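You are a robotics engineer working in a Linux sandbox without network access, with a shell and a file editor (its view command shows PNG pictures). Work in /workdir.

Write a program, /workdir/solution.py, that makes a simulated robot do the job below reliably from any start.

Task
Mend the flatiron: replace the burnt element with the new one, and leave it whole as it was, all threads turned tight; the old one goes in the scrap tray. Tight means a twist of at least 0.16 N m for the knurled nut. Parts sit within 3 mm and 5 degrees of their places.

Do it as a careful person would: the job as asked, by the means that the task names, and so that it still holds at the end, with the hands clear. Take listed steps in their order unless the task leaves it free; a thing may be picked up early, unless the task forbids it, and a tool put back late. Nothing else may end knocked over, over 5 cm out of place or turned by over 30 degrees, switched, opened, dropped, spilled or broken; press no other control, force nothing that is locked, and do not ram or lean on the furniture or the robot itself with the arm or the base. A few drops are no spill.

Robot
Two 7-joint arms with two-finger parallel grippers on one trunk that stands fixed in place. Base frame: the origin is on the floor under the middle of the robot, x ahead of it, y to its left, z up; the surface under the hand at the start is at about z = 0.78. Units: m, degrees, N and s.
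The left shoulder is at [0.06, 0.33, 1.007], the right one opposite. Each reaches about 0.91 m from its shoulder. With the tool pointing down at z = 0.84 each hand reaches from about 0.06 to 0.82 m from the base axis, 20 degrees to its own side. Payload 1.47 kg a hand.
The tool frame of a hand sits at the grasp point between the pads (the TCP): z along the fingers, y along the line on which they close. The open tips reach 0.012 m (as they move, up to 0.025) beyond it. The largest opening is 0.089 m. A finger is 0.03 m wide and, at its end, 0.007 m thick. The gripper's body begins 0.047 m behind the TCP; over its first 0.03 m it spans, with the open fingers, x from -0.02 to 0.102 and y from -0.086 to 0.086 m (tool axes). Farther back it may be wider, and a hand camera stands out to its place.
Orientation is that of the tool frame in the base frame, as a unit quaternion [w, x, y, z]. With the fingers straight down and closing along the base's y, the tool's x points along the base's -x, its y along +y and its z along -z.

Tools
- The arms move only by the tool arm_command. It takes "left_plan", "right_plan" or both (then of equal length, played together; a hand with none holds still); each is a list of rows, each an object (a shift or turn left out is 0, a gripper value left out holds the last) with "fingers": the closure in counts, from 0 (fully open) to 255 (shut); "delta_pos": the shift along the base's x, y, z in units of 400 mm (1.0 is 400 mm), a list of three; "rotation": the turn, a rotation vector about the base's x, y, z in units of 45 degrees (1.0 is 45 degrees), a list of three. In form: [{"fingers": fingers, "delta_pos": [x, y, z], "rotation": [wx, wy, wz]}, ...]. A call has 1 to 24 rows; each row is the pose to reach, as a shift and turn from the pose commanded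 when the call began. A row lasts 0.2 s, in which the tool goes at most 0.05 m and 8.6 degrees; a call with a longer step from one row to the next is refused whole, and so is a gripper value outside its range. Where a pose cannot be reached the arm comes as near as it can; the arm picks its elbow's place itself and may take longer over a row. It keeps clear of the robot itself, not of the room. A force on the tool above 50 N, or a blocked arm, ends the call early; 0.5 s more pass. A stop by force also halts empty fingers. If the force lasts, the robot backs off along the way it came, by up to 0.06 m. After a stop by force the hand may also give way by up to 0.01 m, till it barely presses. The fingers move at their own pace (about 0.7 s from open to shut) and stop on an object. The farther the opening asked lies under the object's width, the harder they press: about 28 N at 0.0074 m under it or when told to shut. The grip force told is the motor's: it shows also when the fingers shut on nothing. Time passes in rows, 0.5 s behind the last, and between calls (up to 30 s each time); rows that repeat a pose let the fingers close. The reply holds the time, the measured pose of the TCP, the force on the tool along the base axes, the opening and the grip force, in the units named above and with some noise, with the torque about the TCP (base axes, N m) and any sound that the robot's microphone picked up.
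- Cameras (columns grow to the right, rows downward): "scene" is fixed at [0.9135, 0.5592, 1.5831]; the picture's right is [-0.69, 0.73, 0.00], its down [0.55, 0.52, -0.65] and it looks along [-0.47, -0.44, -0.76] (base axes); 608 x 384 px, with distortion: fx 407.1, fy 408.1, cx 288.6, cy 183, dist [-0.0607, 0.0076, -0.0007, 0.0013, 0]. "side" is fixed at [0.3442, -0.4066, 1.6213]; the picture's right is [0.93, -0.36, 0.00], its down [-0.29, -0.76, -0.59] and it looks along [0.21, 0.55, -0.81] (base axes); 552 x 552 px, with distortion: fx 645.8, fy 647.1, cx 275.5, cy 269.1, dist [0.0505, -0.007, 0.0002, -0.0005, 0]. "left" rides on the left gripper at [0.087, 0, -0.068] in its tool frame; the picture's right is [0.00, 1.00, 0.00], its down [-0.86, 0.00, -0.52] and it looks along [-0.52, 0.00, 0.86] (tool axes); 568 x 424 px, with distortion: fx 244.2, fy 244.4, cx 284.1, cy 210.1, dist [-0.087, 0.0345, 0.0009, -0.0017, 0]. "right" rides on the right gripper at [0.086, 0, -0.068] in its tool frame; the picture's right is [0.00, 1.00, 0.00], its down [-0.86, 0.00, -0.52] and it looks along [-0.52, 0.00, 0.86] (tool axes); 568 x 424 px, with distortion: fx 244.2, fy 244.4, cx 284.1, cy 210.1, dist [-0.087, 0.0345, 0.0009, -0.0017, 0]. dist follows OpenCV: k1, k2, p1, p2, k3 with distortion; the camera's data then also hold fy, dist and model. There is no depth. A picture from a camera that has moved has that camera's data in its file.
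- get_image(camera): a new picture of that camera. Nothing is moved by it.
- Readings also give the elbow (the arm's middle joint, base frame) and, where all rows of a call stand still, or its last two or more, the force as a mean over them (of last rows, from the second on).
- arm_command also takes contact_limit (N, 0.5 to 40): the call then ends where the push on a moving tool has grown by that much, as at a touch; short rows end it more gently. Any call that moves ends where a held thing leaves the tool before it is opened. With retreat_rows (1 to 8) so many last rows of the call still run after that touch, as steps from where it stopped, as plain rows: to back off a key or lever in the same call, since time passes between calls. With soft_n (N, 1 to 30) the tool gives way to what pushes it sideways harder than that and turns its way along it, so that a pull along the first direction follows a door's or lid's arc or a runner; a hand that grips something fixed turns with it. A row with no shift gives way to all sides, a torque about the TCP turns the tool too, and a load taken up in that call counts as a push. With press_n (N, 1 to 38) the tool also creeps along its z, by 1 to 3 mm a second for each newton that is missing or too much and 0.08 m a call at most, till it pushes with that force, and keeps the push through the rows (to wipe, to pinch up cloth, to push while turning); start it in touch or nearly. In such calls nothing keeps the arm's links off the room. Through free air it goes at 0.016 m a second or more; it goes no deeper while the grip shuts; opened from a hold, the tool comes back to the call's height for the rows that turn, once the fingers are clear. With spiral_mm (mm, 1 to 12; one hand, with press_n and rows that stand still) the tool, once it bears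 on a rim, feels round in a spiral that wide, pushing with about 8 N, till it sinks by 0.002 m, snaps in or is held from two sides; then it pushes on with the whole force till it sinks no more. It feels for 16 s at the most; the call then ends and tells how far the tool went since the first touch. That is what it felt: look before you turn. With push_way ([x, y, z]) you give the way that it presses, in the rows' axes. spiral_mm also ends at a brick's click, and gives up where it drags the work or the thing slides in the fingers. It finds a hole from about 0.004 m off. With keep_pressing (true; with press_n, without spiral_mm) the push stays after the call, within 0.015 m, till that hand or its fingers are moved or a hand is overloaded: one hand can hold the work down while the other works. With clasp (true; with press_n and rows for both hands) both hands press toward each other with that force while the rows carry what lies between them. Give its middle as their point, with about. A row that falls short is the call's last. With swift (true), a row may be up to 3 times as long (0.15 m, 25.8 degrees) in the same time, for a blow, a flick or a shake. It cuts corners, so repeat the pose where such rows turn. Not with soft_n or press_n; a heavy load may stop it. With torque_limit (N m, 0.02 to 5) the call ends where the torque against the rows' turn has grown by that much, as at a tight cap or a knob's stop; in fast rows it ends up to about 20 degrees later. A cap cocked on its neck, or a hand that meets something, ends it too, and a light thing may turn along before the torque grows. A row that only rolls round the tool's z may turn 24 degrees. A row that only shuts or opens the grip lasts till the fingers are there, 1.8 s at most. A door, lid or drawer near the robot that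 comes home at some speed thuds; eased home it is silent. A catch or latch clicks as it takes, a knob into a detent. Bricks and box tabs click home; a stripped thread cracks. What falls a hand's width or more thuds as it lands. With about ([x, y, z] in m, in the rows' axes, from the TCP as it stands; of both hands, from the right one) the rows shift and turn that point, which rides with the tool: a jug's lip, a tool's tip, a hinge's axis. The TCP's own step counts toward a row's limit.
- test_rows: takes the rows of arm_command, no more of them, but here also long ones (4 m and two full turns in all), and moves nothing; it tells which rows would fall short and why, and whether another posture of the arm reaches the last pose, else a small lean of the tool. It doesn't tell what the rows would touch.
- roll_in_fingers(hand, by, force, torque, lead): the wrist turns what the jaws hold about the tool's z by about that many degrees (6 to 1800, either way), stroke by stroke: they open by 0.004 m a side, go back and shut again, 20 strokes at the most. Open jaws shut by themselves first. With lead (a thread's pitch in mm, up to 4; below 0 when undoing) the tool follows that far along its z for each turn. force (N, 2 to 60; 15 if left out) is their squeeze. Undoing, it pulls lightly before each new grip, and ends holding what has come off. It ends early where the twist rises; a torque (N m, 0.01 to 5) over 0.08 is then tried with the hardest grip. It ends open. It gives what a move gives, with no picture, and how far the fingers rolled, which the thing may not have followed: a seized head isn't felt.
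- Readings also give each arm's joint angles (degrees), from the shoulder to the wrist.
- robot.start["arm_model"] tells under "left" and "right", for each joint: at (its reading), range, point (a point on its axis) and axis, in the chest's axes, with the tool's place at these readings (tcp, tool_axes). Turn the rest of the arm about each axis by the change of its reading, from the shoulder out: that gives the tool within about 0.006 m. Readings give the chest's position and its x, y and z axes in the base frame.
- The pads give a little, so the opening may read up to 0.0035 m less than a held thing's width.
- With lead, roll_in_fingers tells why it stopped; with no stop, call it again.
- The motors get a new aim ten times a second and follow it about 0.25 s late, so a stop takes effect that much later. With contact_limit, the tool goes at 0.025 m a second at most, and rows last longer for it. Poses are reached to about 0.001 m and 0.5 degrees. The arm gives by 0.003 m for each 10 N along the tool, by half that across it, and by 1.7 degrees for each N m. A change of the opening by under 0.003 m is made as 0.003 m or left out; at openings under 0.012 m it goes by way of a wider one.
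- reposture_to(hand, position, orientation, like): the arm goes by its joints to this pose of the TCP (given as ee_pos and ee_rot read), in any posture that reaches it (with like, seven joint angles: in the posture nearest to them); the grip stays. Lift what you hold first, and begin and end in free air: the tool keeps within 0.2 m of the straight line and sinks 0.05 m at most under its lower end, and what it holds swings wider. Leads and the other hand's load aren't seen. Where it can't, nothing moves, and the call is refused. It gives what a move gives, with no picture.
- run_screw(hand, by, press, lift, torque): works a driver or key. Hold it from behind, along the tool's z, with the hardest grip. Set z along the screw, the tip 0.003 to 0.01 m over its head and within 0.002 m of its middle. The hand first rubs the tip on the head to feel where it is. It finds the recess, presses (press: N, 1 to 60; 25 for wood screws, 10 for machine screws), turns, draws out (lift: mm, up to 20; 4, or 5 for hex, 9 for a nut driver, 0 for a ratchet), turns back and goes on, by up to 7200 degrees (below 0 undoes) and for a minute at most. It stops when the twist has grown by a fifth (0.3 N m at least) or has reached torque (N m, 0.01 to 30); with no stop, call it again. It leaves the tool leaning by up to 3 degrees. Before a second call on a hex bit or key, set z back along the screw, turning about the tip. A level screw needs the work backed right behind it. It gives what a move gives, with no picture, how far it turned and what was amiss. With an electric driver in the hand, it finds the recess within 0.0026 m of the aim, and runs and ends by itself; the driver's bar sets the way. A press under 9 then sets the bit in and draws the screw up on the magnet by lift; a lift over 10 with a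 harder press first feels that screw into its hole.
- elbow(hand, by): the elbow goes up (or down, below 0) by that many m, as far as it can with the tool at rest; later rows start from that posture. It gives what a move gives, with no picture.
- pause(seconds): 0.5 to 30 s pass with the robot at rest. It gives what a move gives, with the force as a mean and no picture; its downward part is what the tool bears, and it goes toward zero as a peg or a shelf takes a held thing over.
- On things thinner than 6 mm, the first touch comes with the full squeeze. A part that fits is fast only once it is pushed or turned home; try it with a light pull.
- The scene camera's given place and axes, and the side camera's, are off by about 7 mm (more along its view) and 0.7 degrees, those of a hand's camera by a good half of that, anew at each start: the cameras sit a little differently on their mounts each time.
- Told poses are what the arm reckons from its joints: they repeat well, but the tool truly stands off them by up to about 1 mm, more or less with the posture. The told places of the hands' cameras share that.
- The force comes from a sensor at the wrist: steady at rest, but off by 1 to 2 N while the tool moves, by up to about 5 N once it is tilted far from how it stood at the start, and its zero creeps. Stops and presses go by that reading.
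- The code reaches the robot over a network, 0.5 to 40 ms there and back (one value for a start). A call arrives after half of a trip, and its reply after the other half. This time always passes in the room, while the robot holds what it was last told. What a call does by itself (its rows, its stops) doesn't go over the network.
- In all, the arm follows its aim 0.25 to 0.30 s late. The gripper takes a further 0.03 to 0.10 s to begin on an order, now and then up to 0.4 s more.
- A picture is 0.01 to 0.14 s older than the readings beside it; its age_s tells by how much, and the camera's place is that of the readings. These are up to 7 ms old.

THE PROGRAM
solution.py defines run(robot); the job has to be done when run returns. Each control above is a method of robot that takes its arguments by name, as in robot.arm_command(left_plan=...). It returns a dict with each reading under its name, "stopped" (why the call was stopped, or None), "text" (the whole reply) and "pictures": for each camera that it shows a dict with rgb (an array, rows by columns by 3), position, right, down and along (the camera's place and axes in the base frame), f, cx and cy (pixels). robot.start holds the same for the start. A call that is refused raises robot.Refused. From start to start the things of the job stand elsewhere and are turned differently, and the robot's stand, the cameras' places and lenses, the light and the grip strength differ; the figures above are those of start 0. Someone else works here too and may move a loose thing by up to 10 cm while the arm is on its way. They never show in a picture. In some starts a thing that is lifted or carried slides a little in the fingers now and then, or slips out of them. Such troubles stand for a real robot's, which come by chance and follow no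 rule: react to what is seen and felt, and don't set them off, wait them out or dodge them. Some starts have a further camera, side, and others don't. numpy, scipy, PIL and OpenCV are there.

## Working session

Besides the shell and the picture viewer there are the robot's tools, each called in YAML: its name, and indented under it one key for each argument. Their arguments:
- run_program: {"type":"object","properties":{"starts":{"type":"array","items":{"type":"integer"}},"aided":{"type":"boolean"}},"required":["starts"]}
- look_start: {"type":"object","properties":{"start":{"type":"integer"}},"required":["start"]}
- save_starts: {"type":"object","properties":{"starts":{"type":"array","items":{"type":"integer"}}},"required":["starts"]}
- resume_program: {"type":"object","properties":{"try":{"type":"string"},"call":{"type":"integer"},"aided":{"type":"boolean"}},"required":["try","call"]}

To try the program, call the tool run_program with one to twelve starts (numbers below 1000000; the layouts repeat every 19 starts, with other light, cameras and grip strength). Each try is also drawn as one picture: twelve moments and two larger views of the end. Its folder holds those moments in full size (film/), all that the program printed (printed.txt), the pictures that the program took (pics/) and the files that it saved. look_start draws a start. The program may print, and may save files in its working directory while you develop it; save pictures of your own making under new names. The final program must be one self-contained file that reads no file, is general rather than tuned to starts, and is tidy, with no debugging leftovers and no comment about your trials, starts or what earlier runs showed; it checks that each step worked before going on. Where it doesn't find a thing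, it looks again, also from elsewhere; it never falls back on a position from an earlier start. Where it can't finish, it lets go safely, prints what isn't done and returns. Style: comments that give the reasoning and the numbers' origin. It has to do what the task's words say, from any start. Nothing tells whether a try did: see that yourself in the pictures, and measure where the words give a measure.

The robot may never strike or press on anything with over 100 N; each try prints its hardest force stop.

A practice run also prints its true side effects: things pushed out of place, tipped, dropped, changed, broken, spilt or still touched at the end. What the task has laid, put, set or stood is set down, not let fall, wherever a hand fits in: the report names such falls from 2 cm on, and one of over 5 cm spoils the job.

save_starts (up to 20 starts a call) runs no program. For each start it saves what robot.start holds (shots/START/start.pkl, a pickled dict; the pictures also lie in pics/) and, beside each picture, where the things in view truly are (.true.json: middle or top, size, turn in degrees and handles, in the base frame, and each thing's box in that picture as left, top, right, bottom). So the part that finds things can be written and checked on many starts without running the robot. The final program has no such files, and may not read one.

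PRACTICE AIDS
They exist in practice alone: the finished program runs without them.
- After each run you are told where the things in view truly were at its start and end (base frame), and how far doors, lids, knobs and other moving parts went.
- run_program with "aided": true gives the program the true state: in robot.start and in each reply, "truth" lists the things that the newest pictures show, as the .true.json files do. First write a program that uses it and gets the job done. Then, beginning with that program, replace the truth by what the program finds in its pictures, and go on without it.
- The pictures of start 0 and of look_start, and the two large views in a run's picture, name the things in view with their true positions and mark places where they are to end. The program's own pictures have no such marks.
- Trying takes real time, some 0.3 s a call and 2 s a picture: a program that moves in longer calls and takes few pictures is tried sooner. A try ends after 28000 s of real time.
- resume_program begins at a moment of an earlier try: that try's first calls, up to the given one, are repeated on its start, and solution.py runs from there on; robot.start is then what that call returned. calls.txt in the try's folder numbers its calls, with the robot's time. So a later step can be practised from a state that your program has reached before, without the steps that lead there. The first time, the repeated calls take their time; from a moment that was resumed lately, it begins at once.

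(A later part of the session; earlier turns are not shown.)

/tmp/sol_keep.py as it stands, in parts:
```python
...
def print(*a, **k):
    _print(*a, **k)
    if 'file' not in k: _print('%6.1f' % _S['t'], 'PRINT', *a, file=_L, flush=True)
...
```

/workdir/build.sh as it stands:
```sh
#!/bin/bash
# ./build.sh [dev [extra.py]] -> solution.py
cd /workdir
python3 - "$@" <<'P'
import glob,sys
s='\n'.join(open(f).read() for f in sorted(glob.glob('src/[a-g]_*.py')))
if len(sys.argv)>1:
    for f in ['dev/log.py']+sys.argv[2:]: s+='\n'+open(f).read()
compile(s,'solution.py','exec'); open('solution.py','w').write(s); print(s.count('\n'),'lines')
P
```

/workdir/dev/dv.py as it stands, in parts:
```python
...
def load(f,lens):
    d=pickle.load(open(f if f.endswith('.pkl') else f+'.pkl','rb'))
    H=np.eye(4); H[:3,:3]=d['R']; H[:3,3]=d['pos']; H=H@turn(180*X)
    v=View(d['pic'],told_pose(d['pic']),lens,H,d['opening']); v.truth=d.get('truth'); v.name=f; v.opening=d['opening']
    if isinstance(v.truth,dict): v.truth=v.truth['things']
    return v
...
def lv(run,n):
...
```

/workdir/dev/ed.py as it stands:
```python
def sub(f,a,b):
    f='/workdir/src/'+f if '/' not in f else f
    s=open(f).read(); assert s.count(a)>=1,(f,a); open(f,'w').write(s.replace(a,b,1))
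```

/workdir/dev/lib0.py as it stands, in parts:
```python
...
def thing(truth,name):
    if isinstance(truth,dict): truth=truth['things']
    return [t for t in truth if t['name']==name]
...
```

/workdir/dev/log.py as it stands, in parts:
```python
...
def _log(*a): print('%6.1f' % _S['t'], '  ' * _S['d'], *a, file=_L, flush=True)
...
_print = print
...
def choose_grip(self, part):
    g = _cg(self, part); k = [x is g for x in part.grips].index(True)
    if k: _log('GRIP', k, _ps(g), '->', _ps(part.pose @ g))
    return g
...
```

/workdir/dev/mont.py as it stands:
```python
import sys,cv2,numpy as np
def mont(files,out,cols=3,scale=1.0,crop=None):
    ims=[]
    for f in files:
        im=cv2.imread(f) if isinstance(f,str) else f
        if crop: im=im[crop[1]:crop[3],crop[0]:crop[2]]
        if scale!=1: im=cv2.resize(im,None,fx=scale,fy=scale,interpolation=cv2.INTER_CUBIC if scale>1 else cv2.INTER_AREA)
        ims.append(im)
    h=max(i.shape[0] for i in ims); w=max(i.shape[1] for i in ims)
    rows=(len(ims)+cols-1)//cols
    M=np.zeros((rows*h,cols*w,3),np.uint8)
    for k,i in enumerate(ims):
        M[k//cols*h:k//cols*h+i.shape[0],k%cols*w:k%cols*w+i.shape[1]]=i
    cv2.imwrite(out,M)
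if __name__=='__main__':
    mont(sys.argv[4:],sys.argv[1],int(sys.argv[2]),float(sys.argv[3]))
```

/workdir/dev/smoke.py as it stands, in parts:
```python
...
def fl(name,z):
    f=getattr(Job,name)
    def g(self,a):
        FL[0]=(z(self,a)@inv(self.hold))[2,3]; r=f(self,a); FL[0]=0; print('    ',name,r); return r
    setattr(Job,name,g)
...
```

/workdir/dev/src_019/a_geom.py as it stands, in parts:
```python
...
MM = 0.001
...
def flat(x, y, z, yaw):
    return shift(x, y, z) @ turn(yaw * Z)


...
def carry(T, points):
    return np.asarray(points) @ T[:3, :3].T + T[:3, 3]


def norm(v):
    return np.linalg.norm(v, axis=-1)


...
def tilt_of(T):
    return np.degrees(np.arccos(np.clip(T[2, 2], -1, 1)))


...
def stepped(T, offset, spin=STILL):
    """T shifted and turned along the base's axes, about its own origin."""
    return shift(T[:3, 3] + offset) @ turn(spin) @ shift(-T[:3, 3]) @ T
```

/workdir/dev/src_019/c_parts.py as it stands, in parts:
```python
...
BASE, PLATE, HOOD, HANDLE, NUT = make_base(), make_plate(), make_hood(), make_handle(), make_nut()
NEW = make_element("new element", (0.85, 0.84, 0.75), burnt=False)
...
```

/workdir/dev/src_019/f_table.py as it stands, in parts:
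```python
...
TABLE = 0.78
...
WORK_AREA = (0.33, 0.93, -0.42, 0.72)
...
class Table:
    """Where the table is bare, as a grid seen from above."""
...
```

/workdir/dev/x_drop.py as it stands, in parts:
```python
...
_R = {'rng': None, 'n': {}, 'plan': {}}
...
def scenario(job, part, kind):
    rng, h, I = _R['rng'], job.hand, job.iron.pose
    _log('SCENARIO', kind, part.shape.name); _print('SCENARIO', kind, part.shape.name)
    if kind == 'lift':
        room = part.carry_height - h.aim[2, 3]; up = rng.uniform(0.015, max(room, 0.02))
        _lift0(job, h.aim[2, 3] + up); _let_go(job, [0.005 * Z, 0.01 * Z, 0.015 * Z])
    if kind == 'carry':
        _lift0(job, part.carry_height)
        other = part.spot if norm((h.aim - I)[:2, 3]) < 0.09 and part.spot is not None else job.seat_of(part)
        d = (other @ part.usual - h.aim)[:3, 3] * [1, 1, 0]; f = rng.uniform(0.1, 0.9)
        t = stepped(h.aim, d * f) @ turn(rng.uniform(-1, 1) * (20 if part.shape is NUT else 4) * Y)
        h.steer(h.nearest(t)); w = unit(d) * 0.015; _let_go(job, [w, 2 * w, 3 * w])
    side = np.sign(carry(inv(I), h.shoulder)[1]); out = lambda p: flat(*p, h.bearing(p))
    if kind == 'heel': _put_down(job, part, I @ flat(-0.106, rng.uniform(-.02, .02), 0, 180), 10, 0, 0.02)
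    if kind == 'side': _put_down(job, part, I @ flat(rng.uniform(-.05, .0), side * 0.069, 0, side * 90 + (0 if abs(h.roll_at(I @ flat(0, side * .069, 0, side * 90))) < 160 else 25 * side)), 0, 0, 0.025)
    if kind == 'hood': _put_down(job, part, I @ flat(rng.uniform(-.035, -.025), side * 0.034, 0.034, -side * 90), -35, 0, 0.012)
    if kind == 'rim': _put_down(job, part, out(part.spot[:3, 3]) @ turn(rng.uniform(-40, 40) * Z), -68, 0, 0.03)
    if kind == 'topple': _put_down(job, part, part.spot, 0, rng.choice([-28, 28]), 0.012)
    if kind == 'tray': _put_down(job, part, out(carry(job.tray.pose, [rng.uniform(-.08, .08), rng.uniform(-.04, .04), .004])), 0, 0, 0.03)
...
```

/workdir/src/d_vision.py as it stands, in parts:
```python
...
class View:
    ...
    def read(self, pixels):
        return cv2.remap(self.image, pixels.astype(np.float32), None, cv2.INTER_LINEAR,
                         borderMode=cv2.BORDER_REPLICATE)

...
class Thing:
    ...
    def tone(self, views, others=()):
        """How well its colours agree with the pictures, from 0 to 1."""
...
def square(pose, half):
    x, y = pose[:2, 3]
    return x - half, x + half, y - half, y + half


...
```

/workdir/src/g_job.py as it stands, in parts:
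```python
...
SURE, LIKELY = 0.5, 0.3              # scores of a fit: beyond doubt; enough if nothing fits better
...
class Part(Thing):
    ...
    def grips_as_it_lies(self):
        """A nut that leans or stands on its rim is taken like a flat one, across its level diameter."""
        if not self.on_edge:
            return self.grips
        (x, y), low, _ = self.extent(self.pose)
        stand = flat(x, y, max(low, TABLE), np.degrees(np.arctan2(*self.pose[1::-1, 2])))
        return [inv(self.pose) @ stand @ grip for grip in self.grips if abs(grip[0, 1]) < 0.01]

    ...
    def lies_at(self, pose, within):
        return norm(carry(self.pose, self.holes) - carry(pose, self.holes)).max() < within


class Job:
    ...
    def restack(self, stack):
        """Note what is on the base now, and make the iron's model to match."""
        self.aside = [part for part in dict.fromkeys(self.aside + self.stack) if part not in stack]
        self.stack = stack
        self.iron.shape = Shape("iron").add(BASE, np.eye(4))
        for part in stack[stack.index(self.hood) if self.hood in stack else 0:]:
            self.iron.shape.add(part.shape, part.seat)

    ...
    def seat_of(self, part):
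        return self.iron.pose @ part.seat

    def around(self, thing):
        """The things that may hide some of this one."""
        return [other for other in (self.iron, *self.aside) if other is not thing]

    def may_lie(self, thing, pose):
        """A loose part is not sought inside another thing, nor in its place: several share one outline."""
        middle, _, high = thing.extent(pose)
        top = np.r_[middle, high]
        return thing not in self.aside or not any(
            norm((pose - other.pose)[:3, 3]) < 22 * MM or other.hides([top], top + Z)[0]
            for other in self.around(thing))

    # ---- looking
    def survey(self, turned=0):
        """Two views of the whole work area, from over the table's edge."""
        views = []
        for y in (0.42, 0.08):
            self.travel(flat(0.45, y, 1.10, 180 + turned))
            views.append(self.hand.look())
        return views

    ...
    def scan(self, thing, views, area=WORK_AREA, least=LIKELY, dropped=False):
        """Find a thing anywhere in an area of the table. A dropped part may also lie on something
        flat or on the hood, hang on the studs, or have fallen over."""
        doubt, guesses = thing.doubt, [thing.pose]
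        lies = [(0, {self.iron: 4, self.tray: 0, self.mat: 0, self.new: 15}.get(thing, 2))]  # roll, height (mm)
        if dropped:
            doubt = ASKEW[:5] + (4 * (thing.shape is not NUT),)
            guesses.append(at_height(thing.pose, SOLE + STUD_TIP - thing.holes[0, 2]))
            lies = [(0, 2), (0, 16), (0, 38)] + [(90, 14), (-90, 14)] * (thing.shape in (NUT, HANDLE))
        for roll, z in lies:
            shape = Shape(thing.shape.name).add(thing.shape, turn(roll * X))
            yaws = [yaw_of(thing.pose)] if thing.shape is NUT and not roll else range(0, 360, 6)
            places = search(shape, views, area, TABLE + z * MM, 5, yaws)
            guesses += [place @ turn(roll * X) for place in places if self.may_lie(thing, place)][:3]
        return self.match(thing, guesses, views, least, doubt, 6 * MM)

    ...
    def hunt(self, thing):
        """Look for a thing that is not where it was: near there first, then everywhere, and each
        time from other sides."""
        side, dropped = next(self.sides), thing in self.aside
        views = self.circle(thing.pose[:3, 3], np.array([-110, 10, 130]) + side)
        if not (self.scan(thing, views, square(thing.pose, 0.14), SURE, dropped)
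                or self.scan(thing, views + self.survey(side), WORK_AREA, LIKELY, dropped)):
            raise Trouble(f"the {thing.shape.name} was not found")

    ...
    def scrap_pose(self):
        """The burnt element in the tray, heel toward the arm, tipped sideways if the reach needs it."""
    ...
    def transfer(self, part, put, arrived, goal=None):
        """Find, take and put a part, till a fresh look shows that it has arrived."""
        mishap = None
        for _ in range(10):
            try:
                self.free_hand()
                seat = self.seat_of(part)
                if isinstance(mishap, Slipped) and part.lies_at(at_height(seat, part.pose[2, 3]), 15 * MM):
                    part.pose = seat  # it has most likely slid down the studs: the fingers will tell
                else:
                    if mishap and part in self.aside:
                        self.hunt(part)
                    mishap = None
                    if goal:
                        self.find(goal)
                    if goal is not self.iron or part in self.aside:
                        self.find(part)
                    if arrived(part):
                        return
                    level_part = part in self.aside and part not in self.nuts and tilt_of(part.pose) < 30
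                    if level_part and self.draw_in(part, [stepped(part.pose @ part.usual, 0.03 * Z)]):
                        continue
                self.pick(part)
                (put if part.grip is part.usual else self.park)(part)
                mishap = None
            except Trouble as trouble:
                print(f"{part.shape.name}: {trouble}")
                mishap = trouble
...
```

```bash
cd /workdir; cat > dev/t14.py <<'P'
# replay the hunts of logged runs offline with the present sources
exec(open('/workdir/dev/dv.py').read())
import re
NM={'nut':('knurled nut',0,6),'handle':('red flatiron handle',-9.5,35),'hood':('chrome hood',9.5,20),'pressure plate':('plate',17.5,10),'new element':('new element',8.5,8),'burnt element':('burnt',8.5,8)}
def mkjob(run):
    class R: start=pickle.load(open('/workdir/runs/010_start%d/start.pkl'%(int(run.split('start')[1])%19),'rb'))
    j=Job(R); V=[lv(run,n) for n in range(1,8)]; last=lv(run,8)
    for v in V: v.lens.error=last.lens.error
    T=[u for v in V for u in v.truth]
    for t,n in((j.mat,'mat'),(j.tray,'scrap tray')):
        u=[u for u in T if n in u['name'] and 'centre' in u][0]; t.pose=flat(*u['centre'][:2],TABLE,u['yaw'])
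    j.new.pose=[t.pose for t in last.aside if t.shape is NEW][0]; j.table=Table(V,j.mat,j.tray,j.new); return j
def setstate(j,v):
    d=v.d; j.iron.pose=d['iron']; pool=[j.new,j.burnt,*j.covers,*j.nuts]; st=[]
    for n,seat in d['stack']:
        p=[p for p in pool if p.shape.name==n and (n!='nut' or abs(p.seat[0,3]-seat[0,3])<.01)][0]; pool.remove(p); st.append(p)
    j.aside=[]; j.stack=[]; j.restack(st)
    for n,T in d['aside']:
        p=[p for p in pool if p.shape.name==n][0]; pool.remove(p); p.pose=T; j.aside.append(p)
def err(t,views):
    n,x,z=NM[t.shape.name]; c=carry(t.pose,[x*MM,0,z*MM]); T=sorted([u for v in views for u in v.truth if n in u['name'] and 'centre' in u],key=lambda u:norm(c-u['centre']))
    return ('%s tilt %s'%(((c-T[0]['centre'])*1000).round(1),T[0].get('tilt')),norm(c-T[0]['centre'])) if T else ('',1)
if __name__=='__main__':
  _b=best_fit; G=[]
  def best_fit(*a,**k): G.append(_b(*a,**k)); return G[-1]
  for run in sys.argv[2:]:
    L=open('/workdir/runs/%s/log.txt'%run).read(); H=re.findall(r'HUNT (\w+(?: \w+)?)\n(?:.*\n)*?.*?FIT .*?\[(\d+), (\d+), (\d+)\]',L)
    if not H: continue
    j=mkjob(run); seen=[]
    for name,*ns in H:
        if sys.argv[1]!='all' and name!=sys.argv[1]: continue
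        if len(seen)>=5: break
        views=[lv(run,int(n)) for n in ns]
        for v in views: v.lens=views[0].lens
        setstate(j,views[0]); c=[p for p in j.aside if p.shape.name==name]
        if not c: continue
        t=min(c,key=lambda p:norm((p.pose-views[0].hand)[:2,3])); seen.append(1); c0=time.process_time()
        ok=j.scan(t,views,square(t.pose,.14),0.0,True); f=G[-1]
        print(run[4:],name,ns[0],'s %.2f t %.2f n %d'%(f.score,f.tone(views,j.around(t)),f.seen),'tilt %.0f'%tilt_of(f.pose),err(f,views)[0],'cpu %.0f'%(time.process_time()-c0),flush=True)
P
(python3 dev/t14.py all 019_start{0,1,3,4,7,8} > /tmp/o1 2>&1 &  python3 dev/t14.py all 019_start{9,11,12,13,14,16} > /tmp/o2 2>&1; wait); cat /tmp/o1 /tmp/o2
```

```text
Traceback (most recent call last):
  File "/workdir/dev/t14.py", line 29, in <module>
    j=mkjob(run); seen=[]
  File "/workdir/dev/t14.py", line 6, in mkjob
    class R: start=pickle.load(open('/workdir/runs/010_start%d/start.pkl'%(int(run.split('start')[1])%19),'rb'))
  File "/workdir/dev/t14.py", line 6, in R
    class R: start=pickle.load(open('/workdir/runs/010_start%d/start.pkl'%(int(run.split('start')[1])%19),'rb'))
                               ~~~~^^^^^^^^^^^^^^^^^^^^^^^^^^^^^^^^^^^^^^^^^^^^^^^^^^^^^^^^^^^^^^^^^^^^^^^^^^^^
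FileNotFoundError: [Errno 2] No such file or directory: '/workdir/runs/010_start0/start.pkl'
start9 nut 10 s 0.78 t 0.74 n 263 tilt 0 [-0.4  0.7  0. ] tilt 180 cpu 4
start9 nut 17 s 0.68 t 0.71 n 191 tilt 1 [ 0.  -0.3  1.2] tilt 0 cpu 3
start9 nut 21 s 0.70 t 0.65 n 207 tilt 1 [-0.1 -0.2  1.2] tilt 0 cpu 3
start9 nut 25 s 0.72 t 0.47 n 192 tilt 1 [-0.2 -0.3  0.9] tilt 0 cpu 2
start9 handle 32 s 0.51 t 0.75 n 773 tilt 0 [-0.4  1.   1. ] tilt 2 cpu 12
start11 nut 10 s 0.42 t 0.88 n 248 tilt 105 [-0.2  1.3  0.4] tilt 55 cpu 4
start11 nut 14 s 0.40 t 0.85 n 218 tilt 89 [-0.4  3.6 -1.3] tilt 55 cpu 3
start11 nut 23 s 0.70 t 0.40 n 231 tilt 89 [-0.2  0.6  1.6] tilt 90 cpu 3
start11 nut 27 s 0.72 t 0.30 n 233 tilt 89 [-0.4  0.8  1.4] tilt 90 cpu 3
start11 nut 31 s 0.74 t 0.37 n 235 tilt 89 [-0.2  0.8  1.7] tilt 90 cpu 3
Traceback (most recent call last):
  File "/workdir/dev/t14.py", line 29, in <module>
    j=mkjob(run); seen=[]
  File "/workdir/dev/t14.py", line 6, in mkjob
    class R: start=pickle.load(open('/workdir/runs/010_start%d/start.pkl'%(int(run.split('start')[1])%19),'rb'))
  File "/workdir/dev/t14.py", line 6, in R
    class R: start=pickle.load(open('/workdir/runs/010_start%d/start.pkl'%(int(run.split('start')[1])%19),'rb'))
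                               ~~~~^^^^^^^^^^^^^^^^^^^^^^^^^^^^^^^^^^^^^^^^^^^^^^^^^^^^^^^^^^^^^^^^^^^^^^^^^^^^
FileNotFoundError: [Errno 2] No such file or directory: '/workdir/runs/010_start12/start.pkl'
```

```bash
cd /workdir; sed -i "s#010_start%d/start.pkl'%(int(run.split('start')\[1\])%19)#010_start1/start.pkl'#" dev/t14.py; cat > /tmp/e2.py <<'P'
import sys; sys.path.insert(0,'/workdir/dev')
from ed import sub
g='g_job.py'
sub(g,'''            lies = [(0, 2), (0, 16), (0, 38)] + [(90, 14), (-90, 14)] * (thing.shape in (NUT, HANDLE))
''','''            lies = [(0, 2), (0, 16), (0, 38)]
            if thing.shape in (NUT, HANDLE):
                lies += [(roll, 13) for roll in (-90, -45, 45, 90)]
''')
P
python3 /tmp/e2.py; (python3 dev/t14.py all 019_start{0,1,3,4,7,8} > /tmp/o1 2>&1 &  python3 dev/t14.py all 019_start{9,11,12,13,14,16} 018_start190 > /tmp/o2 2>&1; wait); cat /tmp/o1 /tmp/o2
```

```text
start0 nut 10 s 0.71 t 0.81 n 263 tilt 0 [-0.3 -1.3  0. ] tilt 180 cpu 6
start0 nut 17 s 0.74 t 0.75 n 156 tilt 0 [-0.6 -0.8  0. ] tilt 0 cpu 6
start0 handle 25 s 0.63 t 0.61 n 827 tilt 37 [-0.7 -0.1 -0.9] tilt 37 cpu 14
start0 handle 31 s 0.27 t 0.76 n 754 tilt 92 [  95.9 -215.8  -24.2] tilt 37 cpu 14
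start0 handle 37 s 0.35 t 0.52 n 815 tilt 91 [  91.3 -214.5  -17.5] tilt 37 cpu 17
start1 nut 10 s 0.61 t 0.38 n 235 tilt 89 [ 0.6 -0.1  1.3] tilt 90 cpu 5
start1 nut 14 s 0.63 t 0.43 n 213 tilt 90 [ 0.6 -0.2  1. ] tilt 90 cpu 5
start1 nut 18 s 0.61 t 0.41 n 211 tilt 91 [ 0.5 -0.2  0.9] tilt 90 cpu 5
start1 nut 22 s 0.64 t 0.39 n 229 tilt 89 [ 0.8 -0.1  1.2] tilt 90 cpu 5
start1 nut 26 s 0.63 t 0.40 n 213 tilt 89 [ 0.4 -0.2  1.3] tilt 90 cpu 5
start3 nut 10 s 0.64 t 0.37 n 252 tilt 90 [-0.2 -0.4  1.5] tilt 90 cpu 5
start3 nut 14 s 0.64 t 0.31 n 252 tilt 90 [-0.1 -0.2  1.2] tilt 90 cpu 5
start3 nut 18 s 0.54 t 0.66 n 227 tilt 80 [ 9.1  3.1 -0.4] tilt 90 cpu 7
start4 nut 10 s 0.48 t 0.50 n 99 tilt 88 [ 245.2  108.6 -101.1] tilt 0 cpu 4
start4 nut 14 s 0.69 t 0.61 n 265 tilt 56 [1.4 0.1 0.3] tilt 57 cpu 8
start4 nut 18 s 0.64 t 0.39 n 235 tilt 89 [0.7 0.2 1. ] tilt 90 cpu 6
start4 nut 22 s 0.66 t 0.36 n 233 tilt 89 [0.9 0.1 1. ] tilt 90 cpu 7
start4 nut 26 s 0.68 t 0.43 n 235 tilt 89 [0.7 0.1 0.9] tilt 90 cpu 6
start7 nut 10 s 0.78 t 0.72 n 263 tilt 0 [-0.1  0.1  0. ] tilt 180 cpu 7
start7 nut 14 s 0.27 t 0.08 n 263 tilt 3 [-25.3   5.5 -69.2] tilt 0 cpu 4
start7 nut 18 s 0.64 t 0.74 n 223 tilt 4 [ 0.5 -0.6  1. ] tilt 0 cpu 7
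start7 nut 22 s 0.33 t 0.37 n 239 tilt 19 [-0.5 -1.4  9.6] tilt 0 cpu 8
start7 nut 26 s 0.47 t 0.50 n 133 tilt 97 [ -66.6  -12.1 -105.9] tilt 0 cpu 7
start8 nut 10 s 0.61 t 0.51 n 213 tilt 90 [0.2 0.4 0.4] tilt 90 cpu 8
start8 nut 14 s 0.60 t 0.37 n 233 tilt 88 [0.3 0.2 0.4] tilt 90 cpu 7
start8 nut 18 s 0.61 t 0.44 n 235 tilt 89 [0.1 0.3 0.9] tilt 90 cpu 6
start8 nut 22 s 0.61 t 0.48 n 233 tilt 89 [0.2 0.6 0.5] tilt 90 cpu 7
start8 nut 26 s 0.60 t 0.41 n 233 tilt 89 [0.2 0.4 1. ] tilt 90 cpu 8
start9 nut 10 s 0.78 t 0.74 n 263 tilt 0 [-0.4  0.7  0. ] tilt 180 cpu 6
start9 nut 17 s 0.68 t 0.71 n 191 tilt 1 [ 0.  -0.3  1.2] tilt 0 cpu 5
start9 nut 21 s 0.70 t 0.65 n 207 tilt 1 [-0.1 -0.2  1.2] tilt 0 cpu 5
start9 nut 25 s 0.72 t 0.47 n 192 tilt 1 [-0.2 -0.3  0.9] tilt 0 cpu 4
start9 handle 32 s 0.51 t 0.75 n 773 tilt 0 [-0.4  1.   1. ] tilt 2 cpu 15
start11 nut 10 s 0.62 t 0.84 n 257 tilt 52 [-0.6  0.7  0.9] tilt 55 cpu 5
start11 nut 14 s 0.40 t 0.85 n 218 tilt 89 [-0.3  3.6 -1.6] tilt 55 cpu 5
start11 nut 23 s 0.70 t 0.40 n 231 tilt 89 [-0.2  0.6  1.5] tilt 90 cpu 4
start11 nut 27 s 0.72 t 0.30 n 233 tilt 89 [-0.4  0.8  1.4] tilt 90 cpu 4
start11 nut 31 s 0.73 t 0.37 n 235 tilt 89 [-0.2  0.8  1.6] tilt 90 cpu 4
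start12 nut 10 s 0.71 t 0.80 n 257 tilt 6 [ 0.2 -0.1  0.7] tilt 169 cpu 6
start12 nut 17 s 0.75 t 0.73 n 260 tilt 0 [-0.4 -0.5  0. ] tilt 0 cpu 6
start12 handle 24 s 0.65 t 0.29 n 764 tilt 90 [ 0.2 -0.4 -0.1] tilt 90 cpu 12
start13 nut 10 s 0.78 t 0.67 n 251 tilt 0 [1.4 0.2 0. ] tilt 0 cpu 5
start13 nut 17 s 0.47 t 0.62 n 248 tilt 103 [ 69.6 139.8  -7.9] tilt 90 cpu 6
start13 nut 23 s 0.62 t 0.50 n 160 tilt 90 [1.5 1.7 1. ] tilt 90 cpu 5
start13 nut 27 s 0.65 t 0.63 n 142 tilt 88 [  4.  -10.8   0.4] tilt 90 cpu 8
start13 nut 31 s 0.67 t 0.26 n 181 tilt 91 [1.8 0.3 0.6] tilt 90 cpu 7
start14 nut 10 s 0.81 t 0.70 n 263 tilt 0 [-0.3 -0.3  0. ] tilt 0 cpu 7
start14 nut 17 s 0.77 t 0.73 n 263 tilt 5 [0.2 0.  0.5] tilt 171 cpu 5
start14 handle 24 s 0.72 t 0.55 n 781 tilt 0 [ 0.6 -0.3  0. ] tilt 0 cpu 15
start16 nut 10 s 0.79 t 0.78 n 227 tilt 0 [ 0.  -0.8  0. ] tilt 0 cpu 7
start16 nut 17 s 0.83 t 0.75 n 257 tilt 0 [0.2 0.  0. ] tilt 0 cpu 8
start16 handle 24 s 0.77 t 0.50 n 697 tilt 92 [-0.4 -0.8  0.2] tilt 90 cpu 20
start16 handle 28 s 0.61 t 0.38 n 762 tilt 90 [-0.8 -0.6  0.1] tilt 90 cpu 18
start16 handle 34 s 0.66 t 0.37 n 761 tilt 90 [-0.6 -0.6  0.4] tilt 90 cpu 19
```

```bash
cd /workdir; cat > /tmp/e3.py <<'P'
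import sys; sys.path.insert(0,'/workdir/dev')
from ed import sub
g='g_job.py'
sub(g,'''            for other in self.around(thing))
''','''            for other in self.around(thing) + self.stack)
''')
sub(g,'''        if not (self.scan(thing, views, square(thing.pose, 0.14), SURE, dropped)
                or self.scan(thing, views + self.survey(side), WORK_AREA, LIKELY, dropped)):
            raise''','''        misled = len(self.blocked) > 1  # grips have failed there: it may be something else that looks like it
        if not misled and self.scan(thing, views, square(thing.pose, 0.14), SURE, dropped):
            return
        if not self.scan(thing, views + self.survey(side), WORK_AREA, LIKELY, dropped):
            raise''')
sub(g,'''                seat = self.seat_of(part)
                if isinstance(mishap, Slipped) and part.lies_at(''','''                seat, fell = self.seat_of(part), isinstance(mishap, Slipped)
                if fell and part.lies_at(''')
sub(g,'''                    if arrived(part):
                        return
''','''                    if arrived(part) and not fell:  # what fell into place is still set down properly
                        return
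''')
P
python3 /tmp/e3.py
cat > dev/x_d2.py <<'P'
def make_plan(job, rng):
    plan = {(job.nuts[0], True): [rng.choice(['rim', 'rim', 'heel', 'side', 'hood', 'carry', 'lift'])],
            (job.nuts[1], False): [rng.choice(['rim', 'carry', 'lift'])]}
    others = [(p, True) for p in job.covers + [job.burnt]] + [(p, False) for p in job.covers + [job.new]]
    for k in rng.permutation(8)[:3]: plan[others[k]] = [rng.choice(['lift', 'carry'])]
    return plan
_transfer = Job.transfer
def transfer(self, part, put, arrived, goal=None):
    rng = _R['rng']
    if rng is not None and rng.random() < 0.15:
        t = [goal or self.iron, part if part in self.aside else self.iron][rng.integers(2)]
        a = rng.uniform(0, 6.28); d = rng.uniform(.02, .1); _log('SCENARIO moved', t.shape.name, round(d, 3)); _print('SCENARIO moved', t.shape.name)
        t.pose = stepped(t.pose, d * np.array([np.cos(a), np.sin(a), 0]), rng.uniform(-20, 20) * Z)
    return _transfer(self, part, put, arrived, goal)
Job.transfer = transfer
P
python3 - <<'P'
import sys; sys.path.insert(0,'/workdir/dev')
from ed import sub
sub('dev/log.py',"k = [x is g for x in part.grips].index(True)","k = int(np.argmin([np.abs(x - g).max() for x in part.grips_as_it_lies()])) or -(g is not part.usual)")
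sub('dev/x_drop.py',"other = part.spot if norm((h.aim - I)[:2, 3]) < 0.09 and part.spot is not None else job.seat_of(part)","other = job.scrap_pose() if part is job.burnt else part.spot if norm((h.aim - I)[:2, 3]) < 0.09 and part.spot is not None else job.seat_of(part)")
P
./build.sh && python3 dev/smoke.py 1 | tail -5; ./build.sh dev dev/x_drop.py dev/x_d2.py
```

```text
1556 lines
  grasp nut 30 s spare 0.098
1700 lines
Traceback (most recent call last):
  File "/workdir/dev/smoke.py", line 50, in <module>
    r=R(); run(r); print(r.t,r.n)
           ~~~^^^
  File "<string>", line 1550, in run
  File "<string>", line 1407, in transfer
  File "<string>", line 1291, in park
TypeError: fl.<locals>.g() takes 2 positional arguments but 3 were given
```

```bash
cd /workdir; sed -i 's/def g(self,a):/def g(self,a,*b):/; s/r=f(self,a); FL/r=f(self,a,*b); FL/' dev/smoke.py; ./build.sh && python3 dev/smoke.py 1 | tail -8; ./build.sh dev dev/x_drop.py dev/x_d2.py
```

```text
1556 lines
  grasp nut 475 s spare 0.055
     mount None
  grasp nut 507 s spare 0.096
  grasp nut 580 s spare 0.263
     mount None
  grasp nut 607 s spare 0.059
The flatiron is mended, and the burnt element is in the scrap tray.
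674.3999999999996 58
1700 lines
```

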